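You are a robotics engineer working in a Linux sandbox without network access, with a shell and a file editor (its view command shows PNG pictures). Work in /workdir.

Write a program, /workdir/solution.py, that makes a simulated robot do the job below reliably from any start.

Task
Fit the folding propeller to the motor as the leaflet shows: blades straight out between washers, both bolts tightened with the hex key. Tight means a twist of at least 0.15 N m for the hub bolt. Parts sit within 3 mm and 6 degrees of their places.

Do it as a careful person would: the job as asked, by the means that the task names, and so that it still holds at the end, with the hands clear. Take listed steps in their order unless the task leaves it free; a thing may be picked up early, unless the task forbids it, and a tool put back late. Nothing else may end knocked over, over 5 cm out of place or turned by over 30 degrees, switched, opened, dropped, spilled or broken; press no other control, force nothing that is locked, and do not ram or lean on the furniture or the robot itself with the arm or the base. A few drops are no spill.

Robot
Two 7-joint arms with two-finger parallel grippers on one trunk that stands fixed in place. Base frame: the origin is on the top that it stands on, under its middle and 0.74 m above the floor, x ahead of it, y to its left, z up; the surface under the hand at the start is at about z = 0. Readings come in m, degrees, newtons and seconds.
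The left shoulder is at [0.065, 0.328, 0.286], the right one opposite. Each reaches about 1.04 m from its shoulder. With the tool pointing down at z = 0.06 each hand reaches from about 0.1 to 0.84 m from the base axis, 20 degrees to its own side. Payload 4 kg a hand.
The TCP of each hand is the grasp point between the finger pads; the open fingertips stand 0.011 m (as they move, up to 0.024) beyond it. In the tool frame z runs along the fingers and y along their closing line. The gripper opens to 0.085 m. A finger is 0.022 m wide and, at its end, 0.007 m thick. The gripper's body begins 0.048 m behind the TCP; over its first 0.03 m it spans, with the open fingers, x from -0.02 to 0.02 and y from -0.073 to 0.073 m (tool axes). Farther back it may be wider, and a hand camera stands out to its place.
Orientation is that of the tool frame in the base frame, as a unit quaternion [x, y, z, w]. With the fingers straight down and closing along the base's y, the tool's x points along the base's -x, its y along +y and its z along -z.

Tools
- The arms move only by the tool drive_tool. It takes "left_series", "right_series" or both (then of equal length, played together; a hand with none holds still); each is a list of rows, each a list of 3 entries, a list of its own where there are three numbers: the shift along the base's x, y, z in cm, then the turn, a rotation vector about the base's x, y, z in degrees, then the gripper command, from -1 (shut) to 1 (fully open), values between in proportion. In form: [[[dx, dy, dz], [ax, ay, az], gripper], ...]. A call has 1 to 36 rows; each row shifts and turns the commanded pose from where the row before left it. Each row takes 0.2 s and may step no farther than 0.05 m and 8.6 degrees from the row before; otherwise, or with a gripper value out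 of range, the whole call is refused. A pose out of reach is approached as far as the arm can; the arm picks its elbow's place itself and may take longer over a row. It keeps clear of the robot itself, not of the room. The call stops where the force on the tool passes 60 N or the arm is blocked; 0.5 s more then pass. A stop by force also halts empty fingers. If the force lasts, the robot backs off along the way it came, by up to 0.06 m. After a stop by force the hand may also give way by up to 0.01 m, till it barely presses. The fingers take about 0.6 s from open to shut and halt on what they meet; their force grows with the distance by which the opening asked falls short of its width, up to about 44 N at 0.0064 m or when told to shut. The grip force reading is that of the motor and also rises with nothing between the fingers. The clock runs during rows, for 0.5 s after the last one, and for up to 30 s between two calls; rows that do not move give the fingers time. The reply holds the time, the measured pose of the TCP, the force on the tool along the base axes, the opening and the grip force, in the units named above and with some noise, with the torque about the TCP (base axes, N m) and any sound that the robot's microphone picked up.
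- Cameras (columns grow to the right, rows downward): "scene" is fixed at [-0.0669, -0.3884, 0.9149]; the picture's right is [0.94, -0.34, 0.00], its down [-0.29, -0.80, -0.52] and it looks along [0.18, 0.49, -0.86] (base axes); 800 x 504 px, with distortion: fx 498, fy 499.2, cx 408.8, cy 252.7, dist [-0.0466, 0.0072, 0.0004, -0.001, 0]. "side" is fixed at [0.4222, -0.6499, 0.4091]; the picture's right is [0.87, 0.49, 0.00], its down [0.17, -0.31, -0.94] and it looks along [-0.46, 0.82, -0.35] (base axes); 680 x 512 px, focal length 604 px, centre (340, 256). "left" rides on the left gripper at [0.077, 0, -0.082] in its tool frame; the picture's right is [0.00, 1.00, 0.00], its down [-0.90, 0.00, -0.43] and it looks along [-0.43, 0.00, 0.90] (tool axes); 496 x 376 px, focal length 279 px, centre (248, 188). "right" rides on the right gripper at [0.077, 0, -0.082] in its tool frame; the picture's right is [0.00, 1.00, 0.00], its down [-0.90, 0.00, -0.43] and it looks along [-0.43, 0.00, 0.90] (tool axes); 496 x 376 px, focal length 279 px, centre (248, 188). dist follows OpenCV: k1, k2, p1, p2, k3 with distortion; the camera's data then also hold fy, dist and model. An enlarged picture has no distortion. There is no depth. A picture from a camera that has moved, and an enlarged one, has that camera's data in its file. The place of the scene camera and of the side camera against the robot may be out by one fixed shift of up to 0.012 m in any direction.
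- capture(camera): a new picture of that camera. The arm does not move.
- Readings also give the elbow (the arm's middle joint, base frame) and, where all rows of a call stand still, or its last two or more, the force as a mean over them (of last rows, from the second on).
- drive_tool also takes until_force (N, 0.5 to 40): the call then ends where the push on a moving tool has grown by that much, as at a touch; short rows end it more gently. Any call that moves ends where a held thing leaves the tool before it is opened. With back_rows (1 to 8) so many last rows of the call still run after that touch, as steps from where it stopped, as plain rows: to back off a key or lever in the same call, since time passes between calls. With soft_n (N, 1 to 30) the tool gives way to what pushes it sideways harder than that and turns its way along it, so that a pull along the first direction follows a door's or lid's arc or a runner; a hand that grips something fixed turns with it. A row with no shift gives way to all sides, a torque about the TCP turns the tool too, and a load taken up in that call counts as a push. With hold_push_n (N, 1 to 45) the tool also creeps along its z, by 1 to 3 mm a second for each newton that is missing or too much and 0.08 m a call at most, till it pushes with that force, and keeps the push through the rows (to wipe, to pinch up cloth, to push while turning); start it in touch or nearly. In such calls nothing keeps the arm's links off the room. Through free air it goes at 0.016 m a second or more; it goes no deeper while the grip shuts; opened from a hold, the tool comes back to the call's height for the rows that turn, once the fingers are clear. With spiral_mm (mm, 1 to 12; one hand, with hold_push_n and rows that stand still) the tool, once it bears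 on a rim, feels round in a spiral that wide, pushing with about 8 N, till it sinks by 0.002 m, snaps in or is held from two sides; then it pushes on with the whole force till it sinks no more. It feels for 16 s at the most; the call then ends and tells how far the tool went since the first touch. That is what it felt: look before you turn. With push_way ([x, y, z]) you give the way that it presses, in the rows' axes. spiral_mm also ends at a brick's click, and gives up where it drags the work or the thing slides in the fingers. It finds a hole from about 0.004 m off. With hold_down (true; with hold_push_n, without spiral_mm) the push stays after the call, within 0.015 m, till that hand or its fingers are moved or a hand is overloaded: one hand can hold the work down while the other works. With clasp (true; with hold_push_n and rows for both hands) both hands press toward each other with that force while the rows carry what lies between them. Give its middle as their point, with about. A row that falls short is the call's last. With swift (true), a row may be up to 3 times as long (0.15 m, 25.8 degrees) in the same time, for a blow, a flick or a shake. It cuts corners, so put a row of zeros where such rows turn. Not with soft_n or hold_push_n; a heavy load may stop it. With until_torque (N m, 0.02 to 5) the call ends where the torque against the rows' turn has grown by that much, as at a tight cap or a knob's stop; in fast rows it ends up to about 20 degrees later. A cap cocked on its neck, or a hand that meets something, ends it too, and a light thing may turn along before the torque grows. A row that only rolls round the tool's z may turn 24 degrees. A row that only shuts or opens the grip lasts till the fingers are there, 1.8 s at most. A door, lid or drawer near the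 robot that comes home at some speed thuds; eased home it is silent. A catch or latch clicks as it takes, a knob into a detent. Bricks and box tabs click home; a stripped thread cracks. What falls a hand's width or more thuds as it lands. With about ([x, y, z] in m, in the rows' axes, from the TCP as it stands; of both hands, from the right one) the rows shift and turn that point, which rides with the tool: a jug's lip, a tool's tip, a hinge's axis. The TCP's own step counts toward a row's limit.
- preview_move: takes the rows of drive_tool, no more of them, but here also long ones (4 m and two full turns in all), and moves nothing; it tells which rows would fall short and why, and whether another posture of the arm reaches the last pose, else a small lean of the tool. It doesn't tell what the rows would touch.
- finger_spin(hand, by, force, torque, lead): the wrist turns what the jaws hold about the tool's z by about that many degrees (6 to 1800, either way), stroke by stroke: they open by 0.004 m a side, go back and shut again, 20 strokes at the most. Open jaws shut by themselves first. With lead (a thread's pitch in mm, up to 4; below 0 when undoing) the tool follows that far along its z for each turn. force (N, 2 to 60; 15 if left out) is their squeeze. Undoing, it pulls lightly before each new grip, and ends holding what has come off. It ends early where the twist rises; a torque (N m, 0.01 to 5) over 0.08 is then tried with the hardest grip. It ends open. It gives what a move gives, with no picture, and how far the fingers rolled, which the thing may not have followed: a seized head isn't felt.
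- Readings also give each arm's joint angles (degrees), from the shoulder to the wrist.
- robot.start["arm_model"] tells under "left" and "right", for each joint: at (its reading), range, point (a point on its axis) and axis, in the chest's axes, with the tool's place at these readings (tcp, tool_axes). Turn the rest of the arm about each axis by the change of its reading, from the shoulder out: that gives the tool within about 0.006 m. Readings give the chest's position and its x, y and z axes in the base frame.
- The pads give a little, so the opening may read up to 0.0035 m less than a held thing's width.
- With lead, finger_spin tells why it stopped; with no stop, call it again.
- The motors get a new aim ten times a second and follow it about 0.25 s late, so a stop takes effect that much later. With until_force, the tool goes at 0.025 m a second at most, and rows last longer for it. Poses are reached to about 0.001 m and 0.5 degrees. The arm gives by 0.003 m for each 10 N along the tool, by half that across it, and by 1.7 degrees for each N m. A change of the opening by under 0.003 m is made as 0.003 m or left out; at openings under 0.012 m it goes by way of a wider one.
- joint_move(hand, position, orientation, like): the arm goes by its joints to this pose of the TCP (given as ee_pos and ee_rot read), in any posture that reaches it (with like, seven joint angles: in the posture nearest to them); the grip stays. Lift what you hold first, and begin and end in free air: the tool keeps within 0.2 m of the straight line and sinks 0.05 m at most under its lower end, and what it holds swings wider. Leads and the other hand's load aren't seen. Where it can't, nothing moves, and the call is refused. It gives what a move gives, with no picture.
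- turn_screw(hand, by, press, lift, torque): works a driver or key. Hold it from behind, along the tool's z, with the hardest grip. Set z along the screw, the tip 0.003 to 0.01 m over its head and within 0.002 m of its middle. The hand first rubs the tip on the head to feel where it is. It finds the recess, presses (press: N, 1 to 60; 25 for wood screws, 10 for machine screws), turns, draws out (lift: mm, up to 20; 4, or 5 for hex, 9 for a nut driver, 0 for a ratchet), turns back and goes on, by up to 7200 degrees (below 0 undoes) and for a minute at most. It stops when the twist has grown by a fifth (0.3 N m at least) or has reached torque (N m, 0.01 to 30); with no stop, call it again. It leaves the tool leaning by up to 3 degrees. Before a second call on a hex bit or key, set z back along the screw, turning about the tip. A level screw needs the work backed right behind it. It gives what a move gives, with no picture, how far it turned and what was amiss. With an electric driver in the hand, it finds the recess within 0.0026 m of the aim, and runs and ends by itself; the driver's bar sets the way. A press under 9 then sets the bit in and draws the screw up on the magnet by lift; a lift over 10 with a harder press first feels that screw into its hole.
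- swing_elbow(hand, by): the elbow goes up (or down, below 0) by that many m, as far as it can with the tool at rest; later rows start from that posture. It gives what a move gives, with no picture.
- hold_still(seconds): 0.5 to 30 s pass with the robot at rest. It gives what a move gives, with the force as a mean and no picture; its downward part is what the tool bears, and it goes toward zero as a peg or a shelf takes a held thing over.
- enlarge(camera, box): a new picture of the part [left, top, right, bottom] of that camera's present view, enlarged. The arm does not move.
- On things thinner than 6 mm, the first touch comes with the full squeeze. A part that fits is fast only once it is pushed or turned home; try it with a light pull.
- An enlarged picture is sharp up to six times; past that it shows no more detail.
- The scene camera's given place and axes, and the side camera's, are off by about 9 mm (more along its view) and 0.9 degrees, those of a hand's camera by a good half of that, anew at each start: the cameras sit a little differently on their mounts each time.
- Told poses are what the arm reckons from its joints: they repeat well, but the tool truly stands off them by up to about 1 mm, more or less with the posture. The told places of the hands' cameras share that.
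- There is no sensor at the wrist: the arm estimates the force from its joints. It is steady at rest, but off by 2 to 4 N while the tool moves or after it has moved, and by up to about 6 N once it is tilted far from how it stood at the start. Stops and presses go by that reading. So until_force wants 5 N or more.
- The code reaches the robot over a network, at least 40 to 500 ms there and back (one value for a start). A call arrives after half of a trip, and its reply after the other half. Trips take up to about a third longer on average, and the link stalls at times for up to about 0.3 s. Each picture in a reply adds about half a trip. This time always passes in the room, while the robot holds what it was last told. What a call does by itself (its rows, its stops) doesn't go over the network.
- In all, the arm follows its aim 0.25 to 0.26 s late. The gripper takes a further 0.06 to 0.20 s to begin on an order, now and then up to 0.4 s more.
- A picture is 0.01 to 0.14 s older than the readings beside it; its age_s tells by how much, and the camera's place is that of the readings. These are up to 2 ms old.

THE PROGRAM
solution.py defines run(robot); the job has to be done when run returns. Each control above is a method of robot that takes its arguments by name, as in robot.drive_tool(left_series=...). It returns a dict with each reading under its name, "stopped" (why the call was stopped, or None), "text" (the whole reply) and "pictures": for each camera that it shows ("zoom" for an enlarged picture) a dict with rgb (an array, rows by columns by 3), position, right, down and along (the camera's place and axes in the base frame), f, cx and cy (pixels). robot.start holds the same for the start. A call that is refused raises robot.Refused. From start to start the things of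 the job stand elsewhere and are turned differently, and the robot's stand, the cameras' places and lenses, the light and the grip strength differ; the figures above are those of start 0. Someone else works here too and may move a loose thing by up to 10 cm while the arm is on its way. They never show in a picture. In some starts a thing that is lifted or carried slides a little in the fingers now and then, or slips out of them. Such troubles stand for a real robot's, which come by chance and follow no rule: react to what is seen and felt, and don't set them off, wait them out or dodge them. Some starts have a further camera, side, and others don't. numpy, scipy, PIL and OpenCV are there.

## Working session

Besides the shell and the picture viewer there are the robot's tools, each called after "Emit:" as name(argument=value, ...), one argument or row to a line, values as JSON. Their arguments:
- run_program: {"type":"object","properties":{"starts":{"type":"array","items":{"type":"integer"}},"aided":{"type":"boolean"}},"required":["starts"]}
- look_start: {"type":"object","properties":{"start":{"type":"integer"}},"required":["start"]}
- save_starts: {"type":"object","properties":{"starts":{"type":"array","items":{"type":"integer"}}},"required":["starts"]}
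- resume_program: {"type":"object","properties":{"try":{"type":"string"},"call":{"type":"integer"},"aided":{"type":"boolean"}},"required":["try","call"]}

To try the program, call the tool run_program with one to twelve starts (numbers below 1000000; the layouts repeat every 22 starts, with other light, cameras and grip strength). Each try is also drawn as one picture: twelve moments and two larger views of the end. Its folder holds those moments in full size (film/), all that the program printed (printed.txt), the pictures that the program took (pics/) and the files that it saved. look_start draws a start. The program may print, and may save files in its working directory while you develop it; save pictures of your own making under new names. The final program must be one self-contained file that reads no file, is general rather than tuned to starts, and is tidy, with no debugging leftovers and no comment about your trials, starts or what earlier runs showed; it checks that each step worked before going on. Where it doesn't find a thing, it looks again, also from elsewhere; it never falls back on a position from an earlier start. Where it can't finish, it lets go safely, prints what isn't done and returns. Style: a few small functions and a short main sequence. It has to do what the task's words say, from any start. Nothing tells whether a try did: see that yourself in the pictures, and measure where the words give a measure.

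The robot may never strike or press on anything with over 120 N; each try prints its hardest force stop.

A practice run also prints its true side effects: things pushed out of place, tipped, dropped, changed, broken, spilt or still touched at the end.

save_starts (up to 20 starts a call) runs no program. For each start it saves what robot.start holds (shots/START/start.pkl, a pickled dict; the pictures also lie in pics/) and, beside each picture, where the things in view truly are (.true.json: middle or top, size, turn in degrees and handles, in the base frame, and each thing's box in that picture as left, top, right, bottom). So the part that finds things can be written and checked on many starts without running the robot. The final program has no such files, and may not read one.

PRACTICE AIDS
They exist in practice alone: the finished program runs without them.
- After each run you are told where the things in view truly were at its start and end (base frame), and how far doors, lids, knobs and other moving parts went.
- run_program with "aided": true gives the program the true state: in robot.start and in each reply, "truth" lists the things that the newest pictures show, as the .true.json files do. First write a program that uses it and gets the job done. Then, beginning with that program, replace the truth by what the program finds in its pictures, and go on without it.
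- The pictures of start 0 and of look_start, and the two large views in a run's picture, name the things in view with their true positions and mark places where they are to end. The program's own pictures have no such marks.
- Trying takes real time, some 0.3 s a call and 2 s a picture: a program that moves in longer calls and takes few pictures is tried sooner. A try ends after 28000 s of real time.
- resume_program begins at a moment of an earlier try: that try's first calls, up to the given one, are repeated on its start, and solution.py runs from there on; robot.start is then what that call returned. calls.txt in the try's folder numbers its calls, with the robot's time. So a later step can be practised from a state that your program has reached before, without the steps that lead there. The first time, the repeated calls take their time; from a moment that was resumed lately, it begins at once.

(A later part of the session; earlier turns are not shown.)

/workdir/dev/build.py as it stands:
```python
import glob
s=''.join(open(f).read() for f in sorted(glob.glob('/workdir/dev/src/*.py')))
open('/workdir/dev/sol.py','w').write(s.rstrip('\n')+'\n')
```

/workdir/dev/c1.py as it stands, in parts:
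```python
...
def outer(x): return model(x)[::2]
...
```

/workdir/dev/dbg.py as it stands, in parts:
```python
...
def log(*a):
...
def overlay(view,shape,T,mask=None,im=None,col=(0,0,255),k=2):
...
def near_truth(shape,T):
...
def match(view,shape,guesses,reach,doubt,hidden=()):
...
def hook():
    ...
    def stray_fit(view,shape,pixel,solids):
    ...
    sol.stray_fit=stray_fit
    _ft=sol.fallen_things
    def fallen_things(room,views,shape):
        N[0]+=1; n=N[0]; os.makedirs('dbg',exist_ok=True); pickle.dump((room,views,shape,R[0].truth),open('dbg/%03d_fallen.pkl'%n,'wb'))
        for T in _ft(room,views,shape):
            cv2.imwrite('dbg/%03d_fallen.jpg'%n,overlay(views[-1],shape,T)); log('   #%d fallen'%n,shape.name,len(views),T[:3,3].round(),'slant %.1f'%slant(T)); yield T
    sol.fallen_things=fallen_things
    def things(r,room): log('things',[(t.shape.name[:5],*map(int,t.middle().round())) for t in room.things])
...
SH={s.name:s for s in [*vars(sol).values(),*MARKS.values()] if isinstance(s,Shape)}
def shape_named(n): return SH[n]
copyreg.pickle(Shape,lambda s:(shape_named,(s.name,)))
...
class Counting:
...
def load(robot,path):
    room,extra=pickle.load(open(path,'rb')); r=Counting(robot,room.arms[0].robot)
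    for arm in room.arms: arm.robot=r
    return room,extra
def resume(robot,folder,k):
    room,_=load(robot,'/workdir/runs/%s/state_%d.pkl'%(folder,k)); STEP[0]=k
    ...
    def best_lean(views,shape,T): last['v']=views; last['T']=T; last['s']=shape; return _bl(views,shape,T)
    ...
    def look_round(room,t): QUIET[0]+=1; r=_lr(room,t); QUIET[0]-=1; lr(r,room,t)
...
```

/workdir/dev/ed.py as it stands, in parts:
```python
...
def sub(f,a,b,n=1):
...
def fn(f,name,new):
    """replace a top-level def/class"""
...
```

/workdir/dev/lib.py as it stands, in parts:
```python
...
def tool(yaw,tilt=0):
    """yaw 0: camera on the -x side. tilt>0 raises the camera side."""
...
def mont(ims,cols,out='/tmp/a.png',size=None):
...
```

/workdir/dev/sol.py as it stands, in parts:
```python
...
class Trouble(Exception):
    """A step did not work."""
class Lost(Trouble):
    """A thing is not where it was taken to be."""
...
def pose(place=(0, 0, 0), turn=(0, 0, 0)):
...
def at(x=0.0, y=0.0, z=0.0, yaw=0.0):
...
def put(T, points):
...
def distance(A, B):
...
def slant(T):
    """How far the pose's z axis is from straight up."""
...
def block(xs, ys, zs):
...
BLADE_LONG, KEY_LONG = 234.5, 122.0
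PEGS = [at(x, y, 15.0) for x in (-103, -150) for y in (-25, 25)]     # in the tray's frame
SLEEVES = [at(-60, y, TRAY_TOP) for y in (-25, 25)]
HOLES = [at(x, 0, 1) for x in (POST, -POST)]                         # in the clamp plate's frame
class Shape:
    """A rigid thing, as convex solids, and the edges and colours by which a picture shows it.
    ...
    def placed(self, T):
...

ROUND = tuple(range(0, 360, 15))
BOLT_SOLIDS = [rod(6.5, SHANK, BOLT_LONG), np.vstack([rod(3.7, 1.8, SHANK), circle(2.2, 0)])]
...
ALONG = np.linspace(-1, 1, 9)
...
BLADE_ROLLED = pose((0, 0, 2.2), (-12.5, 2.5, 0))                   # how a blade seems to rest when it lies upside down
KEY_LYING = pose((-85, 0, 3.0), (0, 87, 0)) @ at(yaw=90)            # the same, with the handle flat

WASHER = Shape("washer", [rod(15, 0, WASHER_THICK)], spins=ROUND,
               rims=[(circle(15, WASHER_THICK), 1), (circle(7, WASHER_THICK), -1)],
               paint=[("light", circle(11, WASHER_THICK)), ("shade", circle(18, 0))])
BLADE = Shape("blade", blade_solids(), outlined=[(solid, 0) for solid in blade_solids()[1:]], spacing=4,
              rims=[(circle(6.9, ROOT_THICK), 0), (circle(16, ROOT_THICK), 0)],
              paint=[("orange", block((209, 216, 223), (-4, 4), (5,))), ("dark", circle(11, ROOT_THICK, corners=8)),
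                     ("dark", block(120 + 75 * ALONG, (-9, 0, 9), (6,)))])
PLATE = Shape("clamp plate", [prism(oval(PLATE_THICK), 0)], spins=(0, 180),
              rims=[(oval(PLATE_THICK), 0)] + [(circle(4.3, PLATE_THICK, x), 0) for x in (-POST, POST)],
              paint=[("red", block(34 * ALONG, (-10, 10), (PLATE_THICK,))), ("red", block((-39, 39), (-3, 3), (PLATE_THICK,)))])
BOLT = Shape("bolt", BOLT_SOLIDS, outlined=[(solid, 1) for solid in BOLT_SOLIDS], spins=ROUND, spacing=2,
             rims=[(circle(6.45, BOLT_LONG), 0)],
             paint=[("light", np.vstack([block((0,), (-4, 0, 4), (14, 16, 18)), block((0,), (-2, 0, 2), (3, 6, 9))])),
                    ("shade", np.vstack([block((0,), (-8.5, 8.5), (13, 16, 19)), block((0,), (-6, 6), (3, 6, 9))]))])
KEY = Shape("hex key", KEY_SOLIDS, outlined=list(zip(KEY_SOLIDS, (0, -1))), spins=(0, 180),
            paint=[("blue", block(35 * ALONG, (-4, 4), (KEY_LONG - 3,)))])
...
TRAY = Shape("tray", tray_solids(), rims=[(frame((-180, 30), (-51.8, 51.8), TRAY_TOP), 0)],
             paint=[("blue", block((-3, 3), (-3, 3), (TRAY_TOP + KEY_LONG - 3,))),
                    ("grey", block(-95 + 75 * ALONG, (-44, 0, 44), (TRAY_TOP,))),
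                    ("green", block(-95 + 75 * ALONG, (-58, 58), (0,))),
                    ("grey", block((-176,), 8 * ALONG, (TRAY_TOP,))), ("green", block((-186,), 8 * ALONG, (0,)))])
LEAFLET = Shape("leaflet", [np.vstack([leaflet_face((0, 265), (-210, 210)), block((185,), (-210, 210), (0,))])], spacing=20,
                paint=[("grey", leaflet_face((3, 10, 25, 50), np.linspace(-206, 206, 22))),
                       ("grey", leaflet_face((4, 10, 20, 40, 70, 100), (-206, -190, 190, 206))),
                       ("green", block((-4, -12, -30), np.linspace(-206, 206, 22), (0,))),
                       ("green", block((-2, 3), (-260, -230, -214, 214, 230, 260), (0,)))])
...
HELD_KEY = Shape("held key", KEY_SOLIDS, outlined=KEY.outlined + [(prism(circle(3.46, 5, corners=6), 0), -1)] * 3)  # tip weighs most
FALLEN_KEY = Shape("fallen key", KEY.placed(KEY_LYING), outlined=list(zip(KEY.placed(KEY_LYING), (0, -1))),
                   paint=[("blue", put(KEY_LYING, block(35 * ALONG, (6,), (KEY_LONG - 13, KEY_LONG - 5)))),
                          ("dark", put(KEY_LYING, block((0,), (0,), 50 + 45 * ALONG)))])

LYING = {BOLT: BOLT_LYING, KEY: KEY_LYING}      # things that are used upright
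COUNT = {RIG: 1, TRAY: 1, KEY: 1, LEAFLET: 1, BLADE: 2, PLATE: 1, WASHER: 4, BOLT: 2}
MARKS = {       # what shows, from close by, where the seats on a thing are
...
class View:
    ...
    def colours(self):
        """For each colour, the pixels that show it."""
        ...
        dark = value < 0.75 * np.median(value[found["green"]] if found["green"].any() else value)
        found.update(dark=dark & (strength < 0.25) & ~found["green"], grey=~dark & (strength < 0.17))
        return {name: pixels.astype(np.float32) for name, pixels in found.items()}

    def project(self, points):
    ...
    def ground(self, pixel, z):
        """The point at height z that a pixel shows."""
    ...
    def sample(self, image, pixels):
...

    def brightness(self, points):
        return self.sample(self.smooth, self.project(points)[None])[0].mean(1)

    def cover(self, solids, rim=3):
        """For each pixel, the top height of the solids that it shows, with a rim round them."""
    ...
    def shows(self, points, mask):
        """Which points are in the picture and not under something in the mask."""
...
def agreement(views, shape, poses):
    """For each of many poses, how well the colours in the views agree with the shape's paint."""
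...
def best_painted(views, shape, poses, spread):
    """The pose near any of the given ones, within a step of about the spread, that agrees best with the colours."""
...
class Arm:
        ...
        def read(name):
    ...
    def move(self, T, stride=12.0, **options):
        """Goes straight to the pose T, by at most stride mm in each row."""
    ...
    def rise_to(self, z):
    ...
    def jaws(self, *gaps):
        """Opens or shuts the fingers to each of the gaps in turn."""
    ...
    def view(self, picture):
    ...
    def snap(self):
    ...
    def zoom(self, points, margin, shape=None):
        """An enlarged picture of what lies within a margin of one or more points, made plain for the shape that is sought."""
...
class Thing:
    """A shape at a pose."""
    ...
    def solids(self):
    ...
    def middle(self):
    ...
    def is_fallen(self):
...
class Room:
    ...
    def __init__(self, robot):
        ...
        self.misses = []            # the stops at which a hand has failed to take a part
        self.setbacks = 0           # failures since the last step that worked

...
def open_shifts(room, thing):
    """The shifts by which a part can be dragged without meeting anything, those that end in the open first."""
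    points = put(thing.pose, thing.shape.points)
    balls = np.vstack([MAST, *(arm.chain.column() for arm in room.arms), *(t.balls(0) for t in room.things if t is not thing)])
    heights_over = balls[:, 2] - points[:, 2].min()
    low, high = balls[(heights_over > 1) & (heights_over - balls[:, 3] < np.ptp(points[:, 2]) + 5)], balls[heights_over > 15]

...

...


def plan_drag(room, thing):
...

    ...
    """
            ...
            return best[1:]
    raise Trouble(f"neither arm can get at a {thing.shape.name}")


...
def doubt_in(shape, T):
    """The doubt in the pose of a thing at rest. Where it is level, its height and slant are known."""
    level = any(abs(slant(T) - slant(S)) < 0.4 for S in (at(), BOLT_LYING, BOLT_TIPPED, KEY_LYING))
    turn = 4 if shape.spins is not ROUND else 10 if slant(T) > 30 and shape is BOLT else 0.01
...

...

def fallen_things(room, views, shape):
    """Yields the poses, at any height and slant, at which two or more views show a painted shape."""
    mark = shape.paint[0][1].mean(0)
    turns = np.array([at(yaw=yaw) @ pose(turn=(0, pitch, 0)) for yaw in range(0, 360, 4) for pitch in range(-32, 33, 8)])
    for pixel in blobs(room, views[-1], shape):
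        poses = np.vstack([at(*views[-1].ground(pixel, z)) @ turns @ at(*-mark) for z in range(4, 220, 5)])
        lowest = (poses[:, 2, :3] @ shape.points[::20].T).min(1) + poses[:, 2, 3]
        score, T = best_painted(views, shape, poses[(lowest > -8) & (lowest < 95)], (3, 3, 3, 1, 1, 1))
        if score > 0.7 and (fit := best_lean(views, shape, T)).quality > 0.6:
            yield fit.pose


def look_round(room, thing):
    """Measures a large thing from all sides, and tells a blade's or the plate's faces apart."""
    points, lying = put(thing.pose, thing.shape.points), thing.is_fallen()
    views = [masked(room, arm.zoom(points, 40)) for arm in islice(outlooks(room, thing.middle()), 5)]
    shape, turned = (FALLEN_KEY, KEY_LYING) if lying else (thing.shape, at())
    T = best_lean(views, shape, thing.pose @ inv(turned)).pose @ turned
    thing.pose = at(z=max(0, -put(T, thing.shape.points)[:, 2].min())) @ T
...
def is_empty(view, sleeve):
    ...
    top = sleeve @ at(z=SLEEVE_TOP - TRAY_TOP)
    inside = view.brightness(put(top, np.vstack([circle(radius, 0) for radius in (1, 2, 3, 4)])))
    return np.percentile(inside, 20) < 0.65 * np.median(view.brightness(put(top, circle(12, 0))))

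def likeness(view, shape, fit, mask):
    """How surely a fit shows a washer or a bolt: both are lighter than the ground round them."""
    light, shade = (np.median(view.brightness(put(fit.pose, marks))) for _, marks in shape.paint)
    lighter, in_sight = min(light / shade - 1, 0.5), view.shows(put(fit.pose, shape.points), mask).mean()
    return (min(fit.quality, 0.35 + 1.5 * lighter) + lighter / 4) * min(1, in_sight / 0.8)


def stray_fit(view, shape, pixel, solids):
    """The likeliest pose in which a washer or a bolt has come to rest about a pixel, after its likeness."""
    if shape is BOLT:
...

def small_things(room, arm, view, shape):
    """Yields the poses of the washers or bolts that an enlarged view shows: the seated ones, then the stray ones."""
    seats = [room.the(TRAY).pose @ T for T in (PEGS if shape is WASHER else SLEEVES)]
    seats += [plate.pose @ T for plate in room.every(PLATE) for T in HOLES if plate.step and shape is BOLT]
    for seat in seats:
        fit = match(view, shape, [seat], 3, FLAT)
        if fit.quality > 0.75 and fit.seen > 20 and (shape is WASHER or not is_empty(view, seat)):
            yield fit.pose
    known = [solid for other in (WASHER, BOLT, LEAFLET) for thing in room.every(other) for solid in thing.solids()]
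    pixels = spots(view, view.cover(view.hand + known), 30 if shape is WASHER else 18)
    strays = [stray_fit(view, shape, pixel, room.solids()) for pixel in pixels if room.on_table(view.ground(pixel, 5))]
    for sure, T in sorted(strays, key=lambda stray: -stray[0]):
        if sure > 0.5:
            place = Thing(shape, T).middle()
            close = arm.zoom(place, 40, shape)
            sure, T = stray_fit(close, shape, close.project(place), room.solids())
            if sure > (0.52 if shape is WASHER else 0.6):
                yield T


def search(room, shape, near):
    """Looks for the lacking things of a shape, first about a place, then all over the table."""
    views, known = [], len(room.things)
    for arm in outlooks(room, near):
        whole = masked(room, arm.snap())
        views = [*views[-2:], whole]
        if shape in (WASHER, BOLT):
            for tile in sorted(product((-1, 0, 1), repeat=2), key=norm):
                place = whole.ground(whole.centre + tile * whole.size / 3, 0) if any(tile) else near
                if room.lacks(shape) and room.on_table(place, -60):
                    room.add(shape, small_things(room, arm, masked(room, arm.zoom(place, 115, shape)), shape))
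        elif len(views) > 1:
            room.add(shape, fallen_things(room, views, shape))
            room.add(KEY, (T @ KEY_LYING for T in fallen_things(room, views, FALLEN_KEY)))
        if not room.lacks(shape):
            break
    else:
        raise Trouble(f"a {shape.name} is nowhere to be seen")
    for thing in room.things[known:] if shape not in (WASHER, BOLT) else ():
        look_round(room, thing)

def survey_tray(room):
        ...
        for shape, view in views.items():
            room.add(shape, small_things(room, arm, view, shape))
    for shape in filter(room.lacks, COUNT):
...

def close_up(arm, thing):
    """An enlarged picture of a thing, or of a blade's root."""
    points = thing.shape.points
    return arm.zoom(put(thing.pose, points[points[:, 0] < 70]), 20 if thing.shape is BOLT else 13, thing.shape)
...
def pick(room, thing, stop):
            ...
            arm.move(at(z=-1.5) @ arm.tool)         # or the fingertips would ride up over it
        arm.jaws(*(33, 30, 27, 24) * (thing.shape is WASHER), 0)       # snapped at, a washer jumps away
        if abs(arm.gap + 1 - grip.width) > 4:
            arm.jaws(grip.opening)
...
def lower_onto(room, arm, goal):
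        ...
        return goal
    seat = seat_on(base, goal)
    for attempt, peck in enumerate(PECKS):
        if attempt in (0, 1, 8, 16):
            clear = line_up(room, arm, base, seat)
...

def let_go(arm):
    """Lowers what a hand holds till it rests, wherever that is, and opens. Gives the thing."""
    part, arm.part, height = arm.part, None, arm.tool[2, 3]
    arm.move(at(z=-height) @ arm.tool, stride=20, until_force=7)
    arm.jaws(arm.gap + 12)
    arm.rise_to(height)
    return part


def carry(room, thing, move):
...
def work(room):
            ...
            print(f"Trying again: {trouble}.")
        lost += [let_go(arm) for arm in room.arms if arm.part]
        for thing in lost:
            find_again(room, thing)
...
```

```bash
cd /workdir/dev; cat ed.py; grep -n "class Lost" -A8 src/a_geometry.py; cat src/i_key.py
```

```text
import re,glob
def _p(f): return glob.glob('/workdir/dev/src/'+f+'*')[0]
def sub(f,a,b,n=1):
    f=_p(f); s=open(f).read(); assert s.count(a)>=1,(f,a); open(f,'w').write(s.replace(a,b) if n==0 else s.replace(a,b,n))
def fn(f,name,new):
    """replace a top-level def/class"""
    f=_p(f); s=open(f).read()
    m=re.search(r'^(def|class) '+name+r'\b.*?(?=\n\n\n|\n*\Z)',s,re.S|re.M); assert m,(f,name)
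    new=new.strip('\n')
    s=s[:m.start()]+new+s[m.end():] if new else s[:m.start()]+s[m.end()+3:]
    open(f,'w').write(s)
25:class Lost(Trouble):
26-    """A thing is not where it was taken to be."""
27-
28-    def __init__(self, thing):
29-        super().__init__(f"a {thing.shape.name} is lost")
30-        self.thing = thing
31-
32-
33-# ---------------------------------------------------------------- geometry
# ---------------------------------------------------------------- key work

SOCKET = 4.8        # depth of the hexagon in a bolt's head
PLAY = 8.0          # how far the key turns from the middle of the hexagon before it drives
TWIST = 0.45        # N m; three times what is asked, since the arm reads a twist only roughly

Sweep = namedtuple("Sweep", "merit angle pose posture")     # pose: the key's at the start of a stroke


def widest_sweep(space, bolt, stop):
    """The widest clockwise stroke that the hand can make with the key on a bolt's head, or None."""
    keys = [at(*bolt.pose[:3, 3]) @ at(z=BOLT_LONG - SOCKET - 4, yaw=-yaw) for yaw in ROUND]
    tools = [T @ inv(stop.grasp.in_hand) for T in keys]
    free = [bool(postures_for(space, [T], stop.grasp.width)) for T in tools]
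    for angle in (180, 120, 60):
        sweeps = []
        for first in range(len(ROUND)):
            run = np.arange(first, first + angle // 15 + 2) % len(ROUND)
            poses = [at(z=RISE / 2) @ tools[first]] + [tools[i] for i in (*run[::2], run[-1])]
            for merit, posture in postures_for(space, poses, stop.grasp.width) if all(free[i] for i in run) else ():
                if merit > -7 - space.room.setbacks:
                    sweeps.append(Sweep(merit - effort(posture, stop.posture) - 900 / angle, angle, keys[first], posture))
        if sweeps:
            return finest(sweeps)
    return None


def plan_key(room, bolts):
    """A stop at which to take the key, and the sweep for each of the bolts (None where there is none)."""
    key, plans = room.the(KEY), []
    for arm, grip in product(room.arms, grasps(KEY, key.pose, key.pose)):
        space = Space(room, arm, without=key)
        if stop := finest(stops_at(space, KEY, key.pose, grip)):
            sweeps = [widest_sweep(space, bolt, stop) for bolt in bolts]
            if any(sweeps):
                plans.append((stop.merit + sum(sweep.merit if sweep else -100 for sweep in sweeps), stop, sweeps))
    if not plans:
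        raise Trouble("neither arm can work the key")
    return finest(plans)[1:]


def turn_key(arm, axis, *marks, **options):
    """Takes the key through marks of yaw and height about an upright axis. Tells whether it was stopped."""
    now = inv(axis) @ arm.aim @ arm.in_hand
    z, yaw, tools = now[2, 3], marks[0][0] + (heading(now[:, 0]) - marks[0][0] + 160) % 360 - 160, [arm.aim]
    for next_yaw, next_z in marks:
        count = int(max(abs(next_yaw - yaw) / 8, abs(next_z - z) / 4)) + 1
        tools += [axis @ at(0, 0, *mark) @ inv(arm.in_hand) for mark in np.linspace((z, yaw), (next_z, next_yaw), count + 1)[1:]]
        yaw, z = next_yaw, next_z
    return bool(arm.drive([step_between(a, b) for a, b in zip(tools, tools[1:])], **options))


def touch(arm, place, start, depth):
    """Lowers the key's tip at a place, from the height start, till it touches. Gives the height that it comes to."""
    arm.bring(place @ at(z=start))
    feel_down(arm, depth)
    return arm.held[2, 3]


def bears_twist(arm, axis, idle):
    """Turns on by small steps, and tells whether the bolt comes to hold against the whole twist."""
    yaw, z = heading((inv(axis) @ arm.held)[:, 0]), arm.held[2, 3]
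    for turned in range(3, 25, 3):
        turn_key(arm, axis, (yaw - turned, z))
        twist = abs(arm.moment[2] - idle)
        if twist > TWIST:
            break
    turn_key(arm, axis, (yaw + PLAY / 2, z))
    return twist > TWIST


def find_head(room, arm, bolt, sweep):
    """Finds a bolt by eye and by touch. Gives its axis, and the heights of the plate and of its head."""
    plate = room.the(PLATE)
    seat, floor = seat_on(plate, sweep.pose), plate.pose[2, 3] + PLATE_THICK
    travel(room, arm, sweep.posture)
    line_up(room, arm, plate, at(z=14) @ seat)
    axis, above = plate.pose @ seat, floor + 20
    inward, axis[2, 3] = (plate.pose - axis)[:2, 3] / POST, 0
    short = floor - touch(arm, at(*20 * inward) @ axis, above, 28)
    sight = (arm.held - arm.tool @ arm.mount)[:3, 3]        # the tip was seen along this line, and is now felt on it
    arm.in_hand = inv(arm.tool) @ at(*sight * short / sight[2]) @ arm.held
    arm.rise_to(arm.tool[2, 3] + 20)
    top = touch(arm, at(*4.5 * inward) @ axis, above, 15)
    arm.rise_to(arm.tool[2, 3] + above - top)
    arm.bring(axis @ at(7, 0, above))
    view = arm.zoom(put(axis, (0, 0, top)), 18)
    head = match(view, HEAD, [axis @ at(z=top)], 7, (2, 2, 0.05, 0.01, 0.01, 0.01), arm.part.solids())
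    if head.quality < 0.6:
        raise Lost(bolt)
    return at(*(head.pose - axis)[:2, 3]) @ axis, floor, top


def tighten(arm, angle, axis, floor, top):
    """Drives one bolt home stroke by stroke. Tells whether it is down on the plate and tight.

    The bolt's axis is known better than the key's tip, so each time the tip finds the socket its place in the hand is set right.
    """
    lowest, misses, in_hand = floor + BOLT_LONG - SHANK - SOCKET, 0, arm.in_hand
    for _ in range(80 if top > floor + 6 else 0):
        arm.in_hand = in_hand @ at(*PECKS[misses])
        z, idle = touch(arm, axis, top + 2, SOCKET + 5), arm.moment[2]
        if not max(lowest, top - SOCKET) - 2 < z < top + 1.5 or misses == 16:
            break       # the key is beside the head, or has slid in the fingers
        if top - z > 0.6:
            inside, off_axis = top - z > 3, (inv(axis) @ arm.held)[:2, 3]
            if turn_key(arm, axis, (-angle - PLAY, z + 0.3 if inside else z - 2.2), until_torque=TWIST):
                return bears_twist(arm, axis, idle) and arm.held[2, 3] < lowest + 1.5
            if not inside:
                feel_down(arm, 4)
                z = arm.held[2, 3]
            turn_key(arm, axis, (-angle, z + 0.3), (-angle, top + 3), (0, top + 3))
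            if top - z > 3:
                top, in_hand, misses = z + SOCKET - angle / 360 * PITCH, arm.in_hand @ at(*-off_axis / 2), -1
        else:
            arm.bring(axis @ at(z=top + 3))
        misses += 1
    return False


def key_round(room, step):
    """Takes the key and tightens those of the loose bolts that it can. It goes back then, or once it has slid in the fingers."""
    key, loose = room.the(KEY), [bolt for bolt in room.every(BOLT) if not bolt.tight]
    stop, sweeps = plan_key(room, loose)
    arm, home = stop.arm, pick(room, key, stop)
    try:
        for bolt, sweep in zip(loose, sweeps):
            for _ in range(3 if sweep else 0):
                if bolt.tight or abs((inv(stop.grasp.in_hand) @ arm.in_hand)[2, 3]) > 3:
                    break
                try:
                    bolt.tight = tighten(arm, sweep.angle, *find_head(room, arm, bolt, sweep))
                finally:
                    arm.rise_to((at(z=RISE / 2) @ sweep.pose @ inv(stop.grasp.in_hand))[2, 3])
    finally:
        if arm.part:
            set_down(room, home)
            check_seat(room, key, step)
```

```bash
cd /workdir/dev; cat > e_tmp.py <<'E'
from ed import *
# shapes: the key at rest in three ways
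sub('b_','''KEY_LYING = pose((-85, 0, 3.0), (0, 87, 0)) @ at(yaw=90)            # the same, with the handle flat
''','''KEY_LYING = pose((-85, 0, 3.0), (0, 87, 0)) @ at(yaw=90)            # on its side, with the handle flat
KEY_UPENDED = pose((0, 0, KEY_LONG), (180, 0, 0))                   # standing on its handle
''')
sub('b_','''FALLEN_KEY = Shape("fallen key", KEY.placed(KEY_LYING), outlined=list(zip(KEY.placed(KEY_LYING), (0, -1))),
                   paint=[("blue", put(KEY_LYING, block(35 * ALONG, (6,), (KEY_LONG - 13, KEY_LONG - 5)))),
                          ("dark", put(KEY_LYING, block((0,), (0,), 50 + 45 * ALONG)))])
''','''LYING_KEY = fallen_key("lying key", KEY_LYING, block(35 * ALONG, (6,), (KEY_LONG - 13, KEY_LONG - 5)))
UPENDED_KEY = fallen_key("upended key", KEY_UPENDED, block(35 * ALONG, (-4, 4), (KEY_LONG - 15,)))
''')
sub('b_','''ROUND = tuple(''','''def fallen_key(name, T, blue):
    """The key as it rests in the pose T, with points that show its handle."""
    return Shape(name, KEY.placed(T), outlined=list(zip(KEY.placed(T), (0, -1))),
                 paint=[("blue", put(T, blue)), ("dark", put(T, block((0,), (0,), 50 + 45 * ALONG)))])


ROUND = tuple(''')
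sub('b_','''COUNT = {''','''RESTS = {       # the ways in which a large thing may come to rest: how it looks then, and its pose in that shape's frame
    BLADE: [(BLADE, at())], PLATE: [(PLATE, at())], KEY: [(KEY, at()), (LYING_KEY, KEY_LYING), (UPENDED_KEY, KEY_UPENDED)]}
COUNT = {''')
sub('c_','''        return self.sample(self.smooth, self.project(points)[None])[0].mean(1)''','''        """How white the points look."""
        return self.sample(self.smooth, self.project(points)[None])[0].min(1)''')
sub('c_','def brightness','def whiteness'); sub('g_','view.brightness','view.whiteness',0)
sub('c_','''        """How white the points look."""\n''','')
sub('e_','''        self.setbacks = 0  ''','''        self.finds = []             # the places at which a search has ended
        self.setbacks = 0  ''')
sub('g_','BOLT_TIPPED, KEY_LYING))','BOLT_TIPPED, KEY_LYING, KEY_UPENDED))')
fn('g_','fallen_things','''
def fallen_things(room, views, shape):
    """Yields the poses, at any height and slant, at which two or more views show a large thing, each after how surely."""
    turns = np.array([at(yaw=yaw) @ pose(turn=(0, pitch, 0)) for yaw in range(0, 360, 4) for pitch in range(-32, 33, 8)])
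    for looks, turned in RESTS[shape]:
        mark = looks.paint[0][1].mean(0)
        for pixel in blobs(room, views[-1], looks):
            poses = np.vstack([at(*views[-1].ground(pixel, z)) @ turns @ at(*-mark) for z in range(4, 220, 5)])
            lowest = (poses[:, 2, :3] @ looks.points[::20].T).min(1) + poses[:, 2, 3]
            score, T = best_painted(views, looks, poses[(lowest > -8) & (lowest < 95)], (3, 3, 3, 1, 1, 1))
            if score > 0.7:
                fit = best_lean(views, looks, T)
                yield fit.quality, fit.pose @ turned
''')
sub('g_','''    points, lying = put(thing.pose, thing.shape.points), thing.is_fallen()
    views = [masked(room, arm.zoom(points, 40)) for arm in islice(outlooks(room, thing.middle()), 5)]
    shape, turned = (FALLEN_KEY, KEY_LYING) if lying else (thing.shape, at())
''','''    points = put(thing.pose, thing.shape.points)
    views = [masked(room, arm.zoom(points, 40)) for arm in islice(outlooks(room, thing.middle()), 5)]
    shape, turned = min(RESTS[thing.shape], key=lambda rest: abs(slant(rest[1]) - slant(thing.pose)))
''')
fn('g_','small_things','''
def small_things(room, arm, view, shape):
    """Yields the poses of the washers or bolts that an enlarged view shows, each after how surely. The seated ones come first."""
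    seats = [room.the(TRAY).pose @ T for T in (PEGS if shape is WASHER else SLEEVES)]
    seats += [plate.pose @ T for plate in room.every(PLATE) for T in HOLES if plate.step and shape is BOLT]
    for seat in seats:
        fit = match(view, shape, [seat], 3, FLAT)
        if fit.quality > 0.75 and fit.seen > 20 and (shape is WASHER or not is_empty(view, seat)):
            yield fit.quality, fit.pose
    known = [thing for other in (WASHER, BOLT, LEAFLET) for thing in room.every(other) if room.lies_open(thing)]
    mask = view.cover(view.hand + [solid for thing in known for solid in thing.solids()])
    pixels = [pixel for pixel in spots(view, mask, 30 if shape is WASHER else 18) if room.on_table(view.ground(pixel, 5))]
    for sure, T in sorted((stray_fit(view, shape, pixel, room.solids()) for pixel in pixels), key=lambda stray: -stray[0]):
        if sure > 0.5:
            place = Thing(shape, T).middle()
            close = arm.zoom(place, 40, shape)
            yield stray_fit(close, shape, close.project(place), room.solids())


def sightings(room, arm, views, shape, near):
    """Yields the poses at which an arm's camera may see a shape from its lookout, each after how surely."""
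    if shape in RESTS:
        yield from sorted(fallen_things(room, views, shape) if len(views) > 1 else (), key=lambda seen: -seen[0])
        return
    for tile in sorted(product((-1, 0, 1), repeat=2), key=norm):
        place = views[-1].ground(views[-1].centre + tile * views[-1].size / 3, 0) if any(tile) else near
        if room.on_table(place, -60):
            yield from small_things(room, arm, masked(room, arm.zoom(place, 115, shape)), shape)


def believed(room, shape, near):
    """Yields the poses at which a shape is seen, first about a place, then all over the table.

    The longer it looks the less it asks, and it asks more at a place where it has been sure before.
    """
    views, hunches = [], []
    for count, arm in enumerate(outlooks(room, near)):
        least, views = max(0.72 - 0.025 * count, 0.5), [*views[-2:], masked(room, arm.snap())]
        for sure, T in sightings(room, arm, views, shape, near):
            hunches.append((sure - min(0.2, 0.05 * sum(distance(T, S) < 10 for S in room.finds)), T))
            if hunches[-1][0] > 0.72:
                yield T
        yield from (T for sure, T in sorted(hunches, key=lambda hunch: -hunch[0]) if sure > least)
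''')
fn('g_','search','''
def search(room, shape, near):
    """Looks for the lacking things of a shape."""
    known = len(room.things)
    room.add(shape, believed(room, shape, near))
    if room.lacks(shape):
        raise Trouble(f"a {shape.name} is nowhere to be seen")
    for thing in room.things[known:]:
        room.finds.append(thing.pose)
        if shape in RESTS:
            look_round(room, thing)
''')
sub('g_','room.add(shape, small_things(room, arm, view, shape))','room.add(shape, (T for sure, T in small_things(room, arm, view, shape) if sure > 0.68))')
# handling
sub('f_','''    raise Trouble(f"neither arm can get at a {thing.shape.name}")''','''    raise Lost(thing)       # it may not be there at all''')
sub('h_','''        arm.jaws(*(33, 30, 27, 24) * (thing.shape is WASHER), 0)       # snapped at, a washer jumps away
''','''        if thing.shape is BOLT and not thing.is_fallen():
            arm.jaws(0, 17)                         # the first squeeze turns its head square, and tips it
        arm.jaws(*(33, 30, 27, 24) * (thing.shape is WASHER), 0)       # snapped at, a washer jumps away
''')
sub('h_','''    seat = seat_on(base, goal)
    for attempt, peck in enumerate(PECKS):
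''','''    seat, across = seat_on(base, goal), np.cross(arm.tool[:3, 1], (0, 0, 1))[:2]
    for attempt, peck in enumerate(np.outer(LEANS, across) if arm.part.shape is BOLT else PECKS):
''')
sub('h_','''

def close_up''','''LEANS = (0, 3, -3, 6, -6, 1.5, -1.5)        # where the tip of a bolt may be that has tipped between the fingers


def close_up''')
fn('h_','let_go','''
def let_go(arm):
    """If there is something between the shut fingers, lowers it till it rests, wherever that is, and opens."""
    if arm.grip == -1 and arm.gap > 1.5:
        arm.part, height = None, arm.tool[2, 3]
        arm.move(at(z=-height) @ arm.tool, stride=20, until_force=7)
        arm.jaws(arm.gap + 12)
        arm.rise_to(height)
''')
sub('j_','''        lost += [let_go(arm) for arm in room.arms if arm.part]
''','''        lost += [arm.part for arm in room.arms if arm.part]
        for arm in room.arms:
            let_go(arm)
''')
sub('j_','''        if arm.part:
            let_go(arm)
''','''        let_go(arm)
''')
E
python3 e_tmp.py && python3 build.py && grep -n "brightness\|FALLEN_KEY" *.py | grep -v "^sol\|^e_" | cut -c1-80 | head; python3 - <<'E'
import re
s=open('/workdir/dev/dbg.py').read()
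s=s.replace("""        for T in _ft(room,views,shape):
            cv2.imwrite('dbg/%03d_fallen.jpg'%n,overlay(views[-1],shape,T)); log('   #%d fallen'%n,shape.name,len(views),T[:3,3].round(),'slant %.1f'%slant(T)); yield T""","""        for q,T in _ft(room,views,shape):
            cv2.imwrite('dbg/%03d_fallen.jpg'%n,overlay(views[-1],shape,T)); log('   #%d fallen'%n,shape.name,'q%.2f'%q,len(views),T[:3,3].round(),'slant %.1f'%slant(T),near_truth(shape,T)); yield q,T""")
s=s.replace("def shape_named(n): return SH[n]","def shape_named(n): return SH[n.replace('fallen key','lying key')]")
s=s.replace("    for arm in room.arms: arm.robot=r\n","    for arm in room.arms: arm.robot=r\n    room.__dict__.setdefault('finds',[])\n")
open('/workdir/dev/dbg.py','w').write(s)
E
time python3 o4.py
```

```text
b4.py:7:    light, shade = (np.median(view.brightness(put(fit.pose, marks))) for
w1.py:5:    l,s=(view.brightness(put(T,m)) for _,m in WASHER.paint); return np.m
far 60 wrong slant 12 err>2.2 7 sure [0.63 0.71 0.83] false [0.72 0.71 0.7  0.67 0.66 0.66 0.65 0.65]
close 129 wrong slant 11 err>2.2 8 sure [0.34 0.61 0.84] false [0.59 0.58 0.55 0.52 0.48 0.48 0.47 0.47]
  056_start1/dbg/015 f1355 true 90 got 74 err 1.8 sure 0.67
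  056_start3/dbg/080 f1177 true 74 got 90 err 2.8 sure 0.58
  056_start7/dbg/063 f1378 true 74 got 90 err 2.6 sure 0.69
  056_start7/dbg/070 f1055 true 74 got 75 err 0.6 sure 0.34
  056_start7/dbg/082 f1378 true 75 got 90 err 1.2 sure 0.90
  057_start0/dbg/012 f1355 true 90 got 90 err 0.9 sure 0.52
  058_start0/dbg/013 f1355 true 90 got 90 err 0.8 sure 0.49
  058_start0/dbg/021 f1355 true 90 got 90 err 1.4 sure 0.57
  059_start1/dbg/067 f1063 true 89 got 90 err 1.3 sure 0.60
  059_start11/dbg/011 f1355 true 90 got 90 err 1.5 sure 0.54
  059_start7/dbg/063 f1204 true 89 got 90 err 1.6 sure 0.61
  059_start8/dbg/011 f1360 true 90 got 75 err 1.6 sure 0.78
  059_start8/dbg/084 f1142 true 90 got 90 err 1.2 sure 0.61
  059_start8/dbg/090 f1151 true 89 got 90 err 0.8 sure 0.61
  066_start13/dbg/065 f1037 true 89 got 90 err 2.5 sure 0.96
  066_start17/dbg/072 f1080 true 80 got 91 err 12.2 sure 0.58
  066_start17/dbg/076 f1080 true 80 got 92 err 13.7 sure 0.56
  066_start17/dbg/090 f1080 true 80 got 93 err 13.4 sure 0.53
  066_start17/dbg/119 f1114 true 89 got 74 err 1.1 sure 0.79
  066_start17/dbg/171 f1368 true 89 got 75 err 0.4 sure 0.59
  066_start17/dbg/178 f1071 true 80 got 71 err 21.8 sure 0.52
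  066_start17/dbg/188 f1080 true 89 got 90 err 2.6 sure 0.97
real	3m11.967s
user	3m11.013s
sys	0m0.420s
```

```bash
cd /workdir/dev; cat > e_tmp.py <<'E'
from ed import *
sub('c_','def whiteness','def brightness'); sub('g_','view.whiteness','view.brightness',0)
sub('c_','[None])[0].min(1)','[None])[0].mean(1)')
fn('g_','likeness','''
def likeness(view, shape, fit, mask):
    """How surely a fit shows a washer or a bolt: both are lighter than the ground round them, and have no strong colour."""
    on, beside = (put(fit.pose, marks) for _, marks in shape.paint)
    lighter = min(np.median(view.brightness(on)) / np.median(view.brightness(beside)) - 1, 0.5)
    coloured = view.sample(sum(view.colours[hue] for hue in ("red", "orange", "yellow")), view.project(on)[None]).mean()
    in_sight = view.shows(put(fit.pose, shape.points), mask).mean()
    return (min(fit.quality, 0.35 + 1.5 * lighter) + lighter / 4) * min(1, in_sight / 0.8) - max(0, coloured - 0.3)
''')
E
python3 e_tmp.py && python3 build.py; (python3 o4.py > /tmp/o4.txt &) ; cat > o24.py <<'E'
import pickle,glob,sys,sol,dbg
from sol import *
for f in sorted(glob.glob('../runs/066_start5/dbg/*_fallen.pkl')):
    room,views,shape,truth=pickle.load(open(f,'rb'))
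    if shape is not KEY: continue
    t=[t for t in truth if 'key' in t['name']]
    r=[(round(q,2),round(slant(T)),tuple(int(x) for x in put(T,(0,0,61)))) for q,T in fallen_things(room,views,KEY)]
    if r or t: print(f[-14:-11],len(views),[(x['centre'],x['tilt']) for x in t],r,flush=True)
E
timeout 400 python3 o24.py | head -30; sleep 100; cat /tmp/o4.txt
```

```text
089 2 [([0.145, -0.115, 0.019], 99)] [(np.float64(0.5), 29, (211, -149, 44)), (np.float64(0.82), 99, (145, -115, 18))]
098 2 [([0.367, -0.193, 0.061], 180)] []
100 3 [([0.367, -0.193, 0.061], 180)] []
102 3 [([0.367, -0.193, 0.061], 180)] []
104 3 [([0.367, -0.193, 0.061], 180)] []
108 3 [] [(np.float64(0.56), 48, (295, -22, 162))]
114 2 [([0.367, -0.193, 0.061], 180)] [(np.float64(0.36), 50, (452, -213, 51)), (np.float64(0.44), 52, (411, -193, 58))]
116 3 [([0.367, -0.193, 0.061], 180)] []
118 3 [([0.367, -0.193, 0.061], 180)] []
120 3 [([0.367, -0.193, 0.061], 180)] [(np.float64(0.42), 42, (324, -178, 53)), (np.float64(0.67), 65, (482, -310, 60))]
125 2 [([0.367, -0.193, 0.061], 180)] [(np.float64(0.21), 57, (421, -132, 113))]
127 3 [([0.367, -0.193, 0.061], 180)] []
129 3 [([0.367, -0.193, 0.061], 180)] []
133 3 [] [(np.float64(0.59), 44, (301, -144, 73))]
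137 3 [([0.367, -0.193, 0.061], 180)] [(np.float64(0.34), 53, (293, -208, 105))]
149 3 [([0.367, -0.193, 0.061], 180)] [(np.float64(0.67), 41, (327, -197, 45))]
155 2 [([0.367, -0.193, 0.061], 180)] [(np.float64(0.42), 40, (421, -193, 23))]
157 3 [([0.367, -0.193, 0.061], 180)] []
159 3 [([0.367, -0.193, 0.061], 180)] []
161 3 [([0.367, -0.193, 0.061], 180)] [(np.float64(0.14), 44, (341, -286, 104))]
165 3 [] [(np.float64(0.63), 48, (304, -38, 139))]
169 3 [([0.367, -0.193, 0.061], 180)] [(np.float64(0.31), 45, (290, -200, 103))]
181 3 [([0.367, -0.193, 0.061], 180)] [(np.float64(0.68), 36, (330, -199, 32))]
187 2 [] [(np.float64(0.38), 35, (396, -207, 25)), (np.float64(0.94), 180, (339, -200, 61))]
189 3 [] [(np.float64(0.89), 180, (339, -200, 61))]
197 3 [] [(np.float64(0.55), 59, (323, -107, 54))]
199 3 [] [(np.float64(0.52), 51, (266, -289, 103))]
201 3 [] [(np.float64(0.39), 57, (273, -219, 102)), (np.float64(0.29), 60, (454, -184, 71))]
213 3 [] [(np.float64(0.4), 49, (307, -190, 40))]
```

```bash
cd /workdir/dev; cat /tmp/o4.txt | head -3; cat > o25.py <<'E'
import pickle,glob,sys,sol,dbg,lib
from sol import *
fs=[]
for n in (100,116):
    room,views,shape,truth=pickle.load(open('../runs/066_start5/dbg/%03d_fallen.pkl'%n,'rb'))
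    t=[t for t in truth if 'key' in t['name']][0]
    T=at(367,-193,0,t['yaw'])
    print(t['yaw'],[len(list(blobs(room,v,UPENDED_KEY))) for v in views],agreement(views,UPENDED_KEY,np.array([T,T@at(yaw=90)])),room.from_edge(T[:,3]))
    for i,v in enumerate(views):
        f='/tmp/k%d_%d.jpg'%(n,i); cv2.imwrite(f,dbg.overlay(v,UPENDED_KEY,T)); fs.append(f)
lib.mont(fs,3,size=(660,500))
E
python3 o25.py
```

```text
175.0 [2, 2, 1] [0.58 0.2 ] 142.31849746476257
175.0 [1, 2, 1] [0.61 0.25] 142.31849746476257
```

View /tmp/a.png

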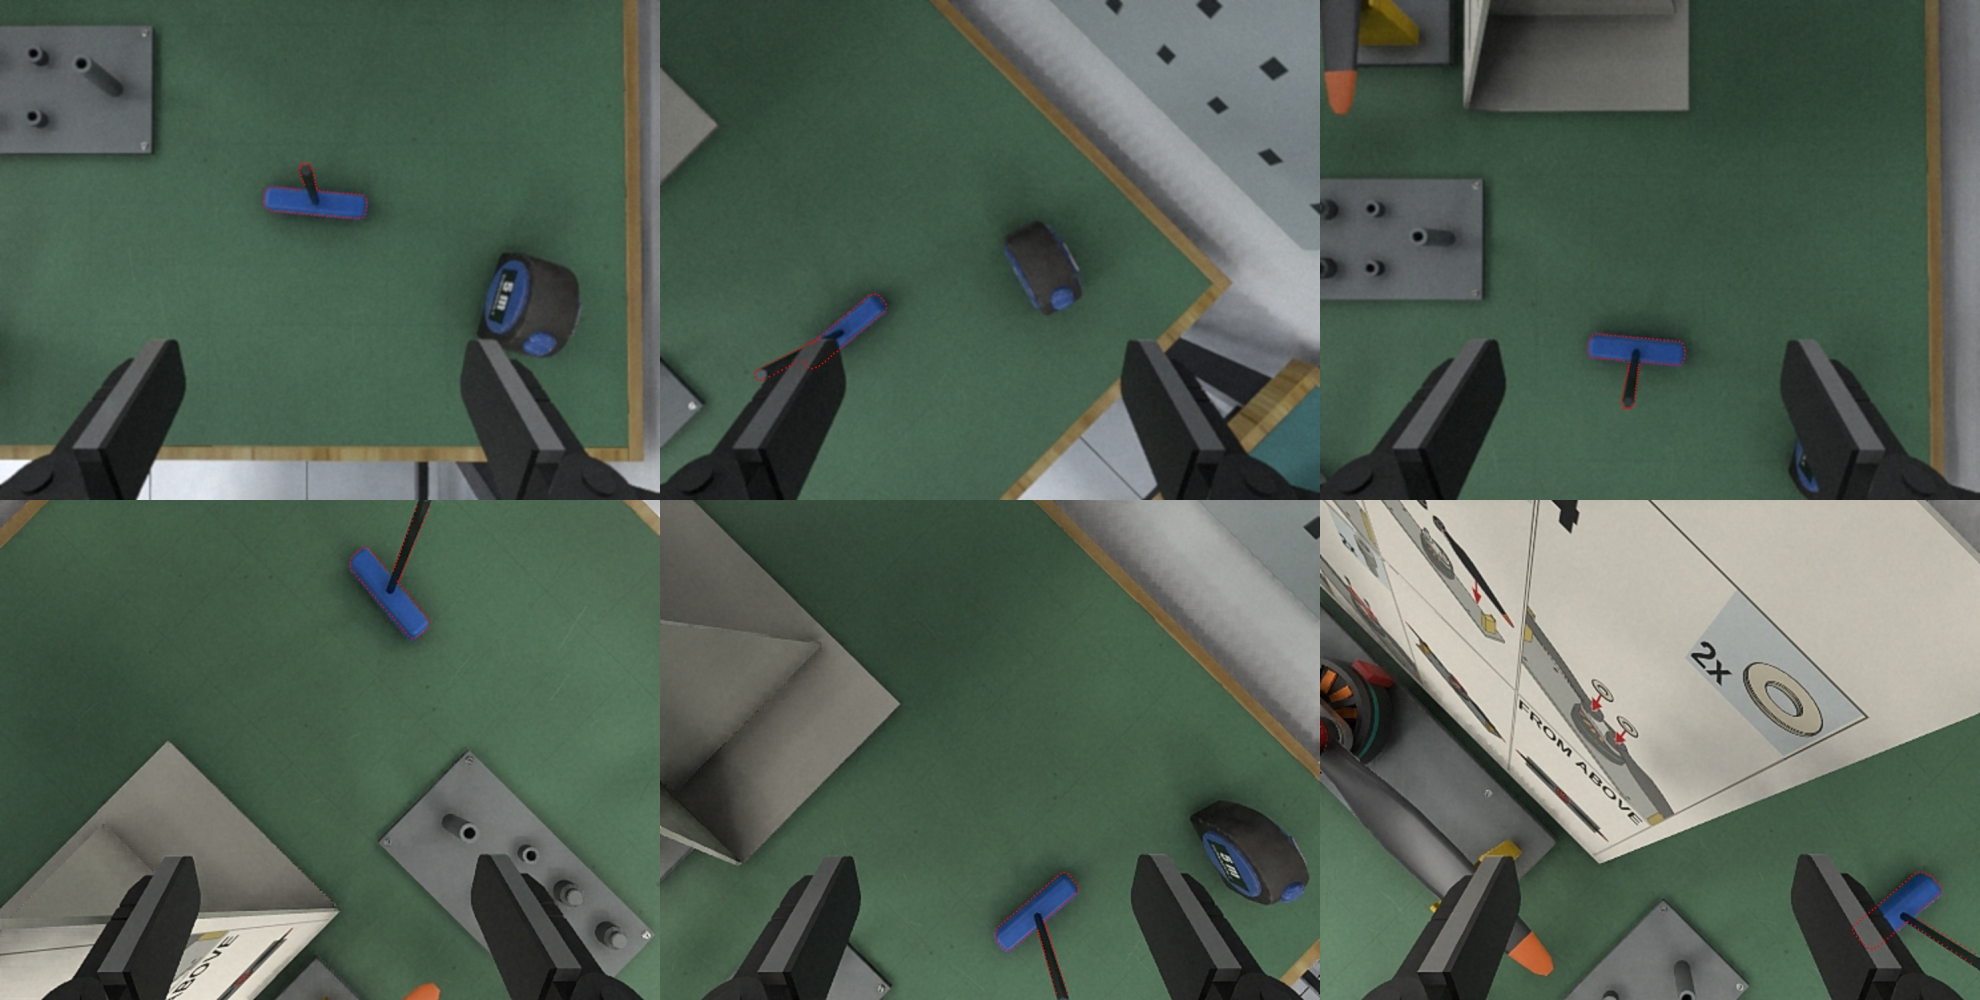

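```bash
cd /workdir/dev; cat > e_tmp.py <<'E'
from ed import *
sub('c_','found.update(dark=dark & (strength','found.update(dim=dark, dark=dark & (strength')
sub('b_','("dark", put(T, block((0,), (0,), 50','("dim", put(T, block((0,), (0,), 50')
E
python3 e_tmp.py && python3 build.py; sed -i 's/round(q,2)/float(round(q,2))/; s/for q,T in fallen_things(room,views,KEY)\]/for q,T in fallen_things(room,views,KEY) if q>.55]/' o24.py; timeout 400 python3 o24.py | head -30; cat /tmp/o4.txt
```

```text
089 2 [([0.145, -0.115, 0.019], 99)] [(0.82, 99, (145, -115, 17))]
098 2 [([0.367, -0.193, 0.061], 180)] [(0.97, 180, (367, -193, 61))]
100 3 [([0.367, -0.193, 0.061], 180)] [(0.98, 180, (367, -193, 60))]
102 3 [([0.367, -0.193, 0.061], 180)] [(0.97, 180, (367, -192, 61))]
104 3 [([0.367, -0.193, 0.061], 180)] [(0.97, 180, (367, -192, 61))]
108 3 [] [(0.56, 48, (295, -22, 162)), (0.63, 119, (367, -145, 38)), (0.95, 180, (367, -192, 61))]
114 2 [([0.367, -0.193, 0.061], 180)] [(0.69, 150, (504, -251, 57)), (0.9, 180, (366, -192, 61))]
116 3 [([0.367, -0.193, 0.061], 180)] [(0.88, 180, (366, -192, 61))]
118 3 [([0.367, -0.193, 0.061], 180)] [(1.0, 180, (366, -193, 61))]
120 3 [([0.367, -0.193, 0.061], 180)] [(0.67, 65, (482, -310, 60)), (0.88, 180, (365, -192, 61))]
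125 2 [([0.367, -0.193, 0.061], 180)] [(0.98, 180, (366, -192, 61))]
127 3 [([0.367, -0.193, 0.061], 180)] [(0.99, 180, (366, -192, 61))]
129 3 [([0.367, -0.193, 0.061], 180)] []
133 3 [] [(0.59, 44, (301, -144, 73)), (0.67, 116, (373, -143, 37)), (0.99, 165, (364, -186, 87))]
135 3 [] [(0.68, 124, (379, -149, 41))]
137 3 [([0.367, -0.193, 0.061], 180)] [(0.96, 180, (368, -193, 61))]
149 3 [([0.367, -0.193, 0.061], 180)] [(0.67, 41, (327, -197, 45)), (0.95, 69, (385, -154, 7)), (0.99, 180, (367, -192, 61))]
155 2 [([0.367, -0.193, 0.061], 180)] [(0.92, 180, (368, -192, 61))]
157 3 [([0.367, -0.193, 0.061], 180)] [(0.97, 180, (367, -192, 61))]
159 3 [([0.367, -0.193, 0.061], 180)] [(0.95, 180, (367, -192, 61))]
161 3 [([0.367, -0.193, 0.061], 180)] [(0.98, 180, (367, -192, 61))]
165 3 [] [(0.63, 48, (304, -38, 139)), (0.74, 87, (373, -141, 6)), (0.95, 180, (367, -192, 61))]
167 3 [] [(0.68, 117, (377, -143, 39)), (1.0, 180, (368, -193, 61))]
169 3 [([0.367, -0.193, 0.061], 180)] [(0.94, 180, (368, -193, 60))]
181 3 [([0.367, -0.193, 0.061], 180)] [(0.68, 36, (330, -199, 32)), (0.9, 40, (377, -173, 9)), (0.9, 157, (356, -220, 90))]
187 2 [] [(0.94, 180, (339, -200, 61))]
189 3 [] [(0.89, 180, (339, -200, 61))]
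191 3 [] [(0.92, 180, (339, -201, 61))]
193 3 [] [(0.91, 180, (339, -201, 61))]
197 3 [] [(0.55, 59, (323, -107, 54)), (1.0, 179, (339, -201, 63))]
far 60 wrong slant 12 err>2.2 7 sure [0.63 0.69 0.83] false [0.72 0.7  0.68 0.65 0.64 0.64 0.63 0.63]
close 129 wrong slant 10 err>2.2 7 sure [0.3  0.59 0.82] false [0.55 0.53 0.51 0.51 0.48 0.47 0.45 0.44]
  056_start1/dbg/015 f1355 true 90 got 74 err 1.8 sure 0.67
  056_start3/dbg/080 f1177 true 74 got 74 err 0.8 sure 0.58
  056_start7/dbg/063 f1378 true 74 got 90 err 2.6 sure 0.67
  056_start7/dbg/070 f1055 true 74 got 75 err 0.6 sure 0.30
  056_start7/dbg/082 f1378 true 75 got 90 err 1.2 sure 0.88
  057_start0/dbg/012 f1355 true 90 got 90 err 0.9 sure 0.52
  058_start0/dbg/013 f1355 true 90 got 90 err 0.8 sure 0.49
  058_start0/dbg/021 f1355 true 90 got 90 err 1.4 sure 0.57
  059_start1/dbg/067 f1063 true 89 got 90 err 1.3 sure 0.58
  059_start11/dbg/011 f1355 true 90 got 90 err 1.5 sure 0.54
  059_start7/dbg/063 f1204 true 89 got 90 err 1.6 sure 0.59
  059_start8/dbg/011 f1360 true 90 got 75 err 1.6 sure 0.78
  059_start8/dbg/084 f1142 true 90 got 90 err 1.2 sure 0.61
  059_start8/dbg/090 f1151 true 89 got 90 err 0.8 sure 0.59
  066_start13/dbg/065 f1037 true 89 got 90 err 2.5 sure 0.94
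  066_start17/dbg/072 f1080 true 80 got 91 err 12.2 sure 0.57
  066_start17/dbg/076 f1080 true 80 got 92 err 13.7 sure 0.53
  066_start17/dbg/090 f1080 true 80 got 93 err 13.4 sure 0.50
  066_start17/dbg/119 f1114 true 89 got 74 err 1.1 sure 0.77
  066_start17/dbg/171 f1368 true 89 got 75 err 0.4 sure 0.57
  066_start17/dbg/178 f1071 true 80 got 71 err 21.8 sure 0.53
  066_start17/dbg/188 f1080 true 89 got 90 err 2.6 sure 0.93Traceback (most recent call last):
  File "/workdir/dev/o24.py", line 8, in <module>
    if r or t: print(f[-14:-11],len(views),[(x['centre'],x['tilt']) for x in t],r,flush=True)
               ~~~~~^^^^^^^^^^^^^^^^^^^^^^^^^^^^^^^^^^^^^^^^^^^^^^^^^^^^^^^^^^^^^^^^^^^^^^^^^
BrokenPipeError: [Errno 32] Broken pipe
Exception ignored on flushing sys.stdout:
BrokenPipeError: [Errno 32] Broken pipe
```

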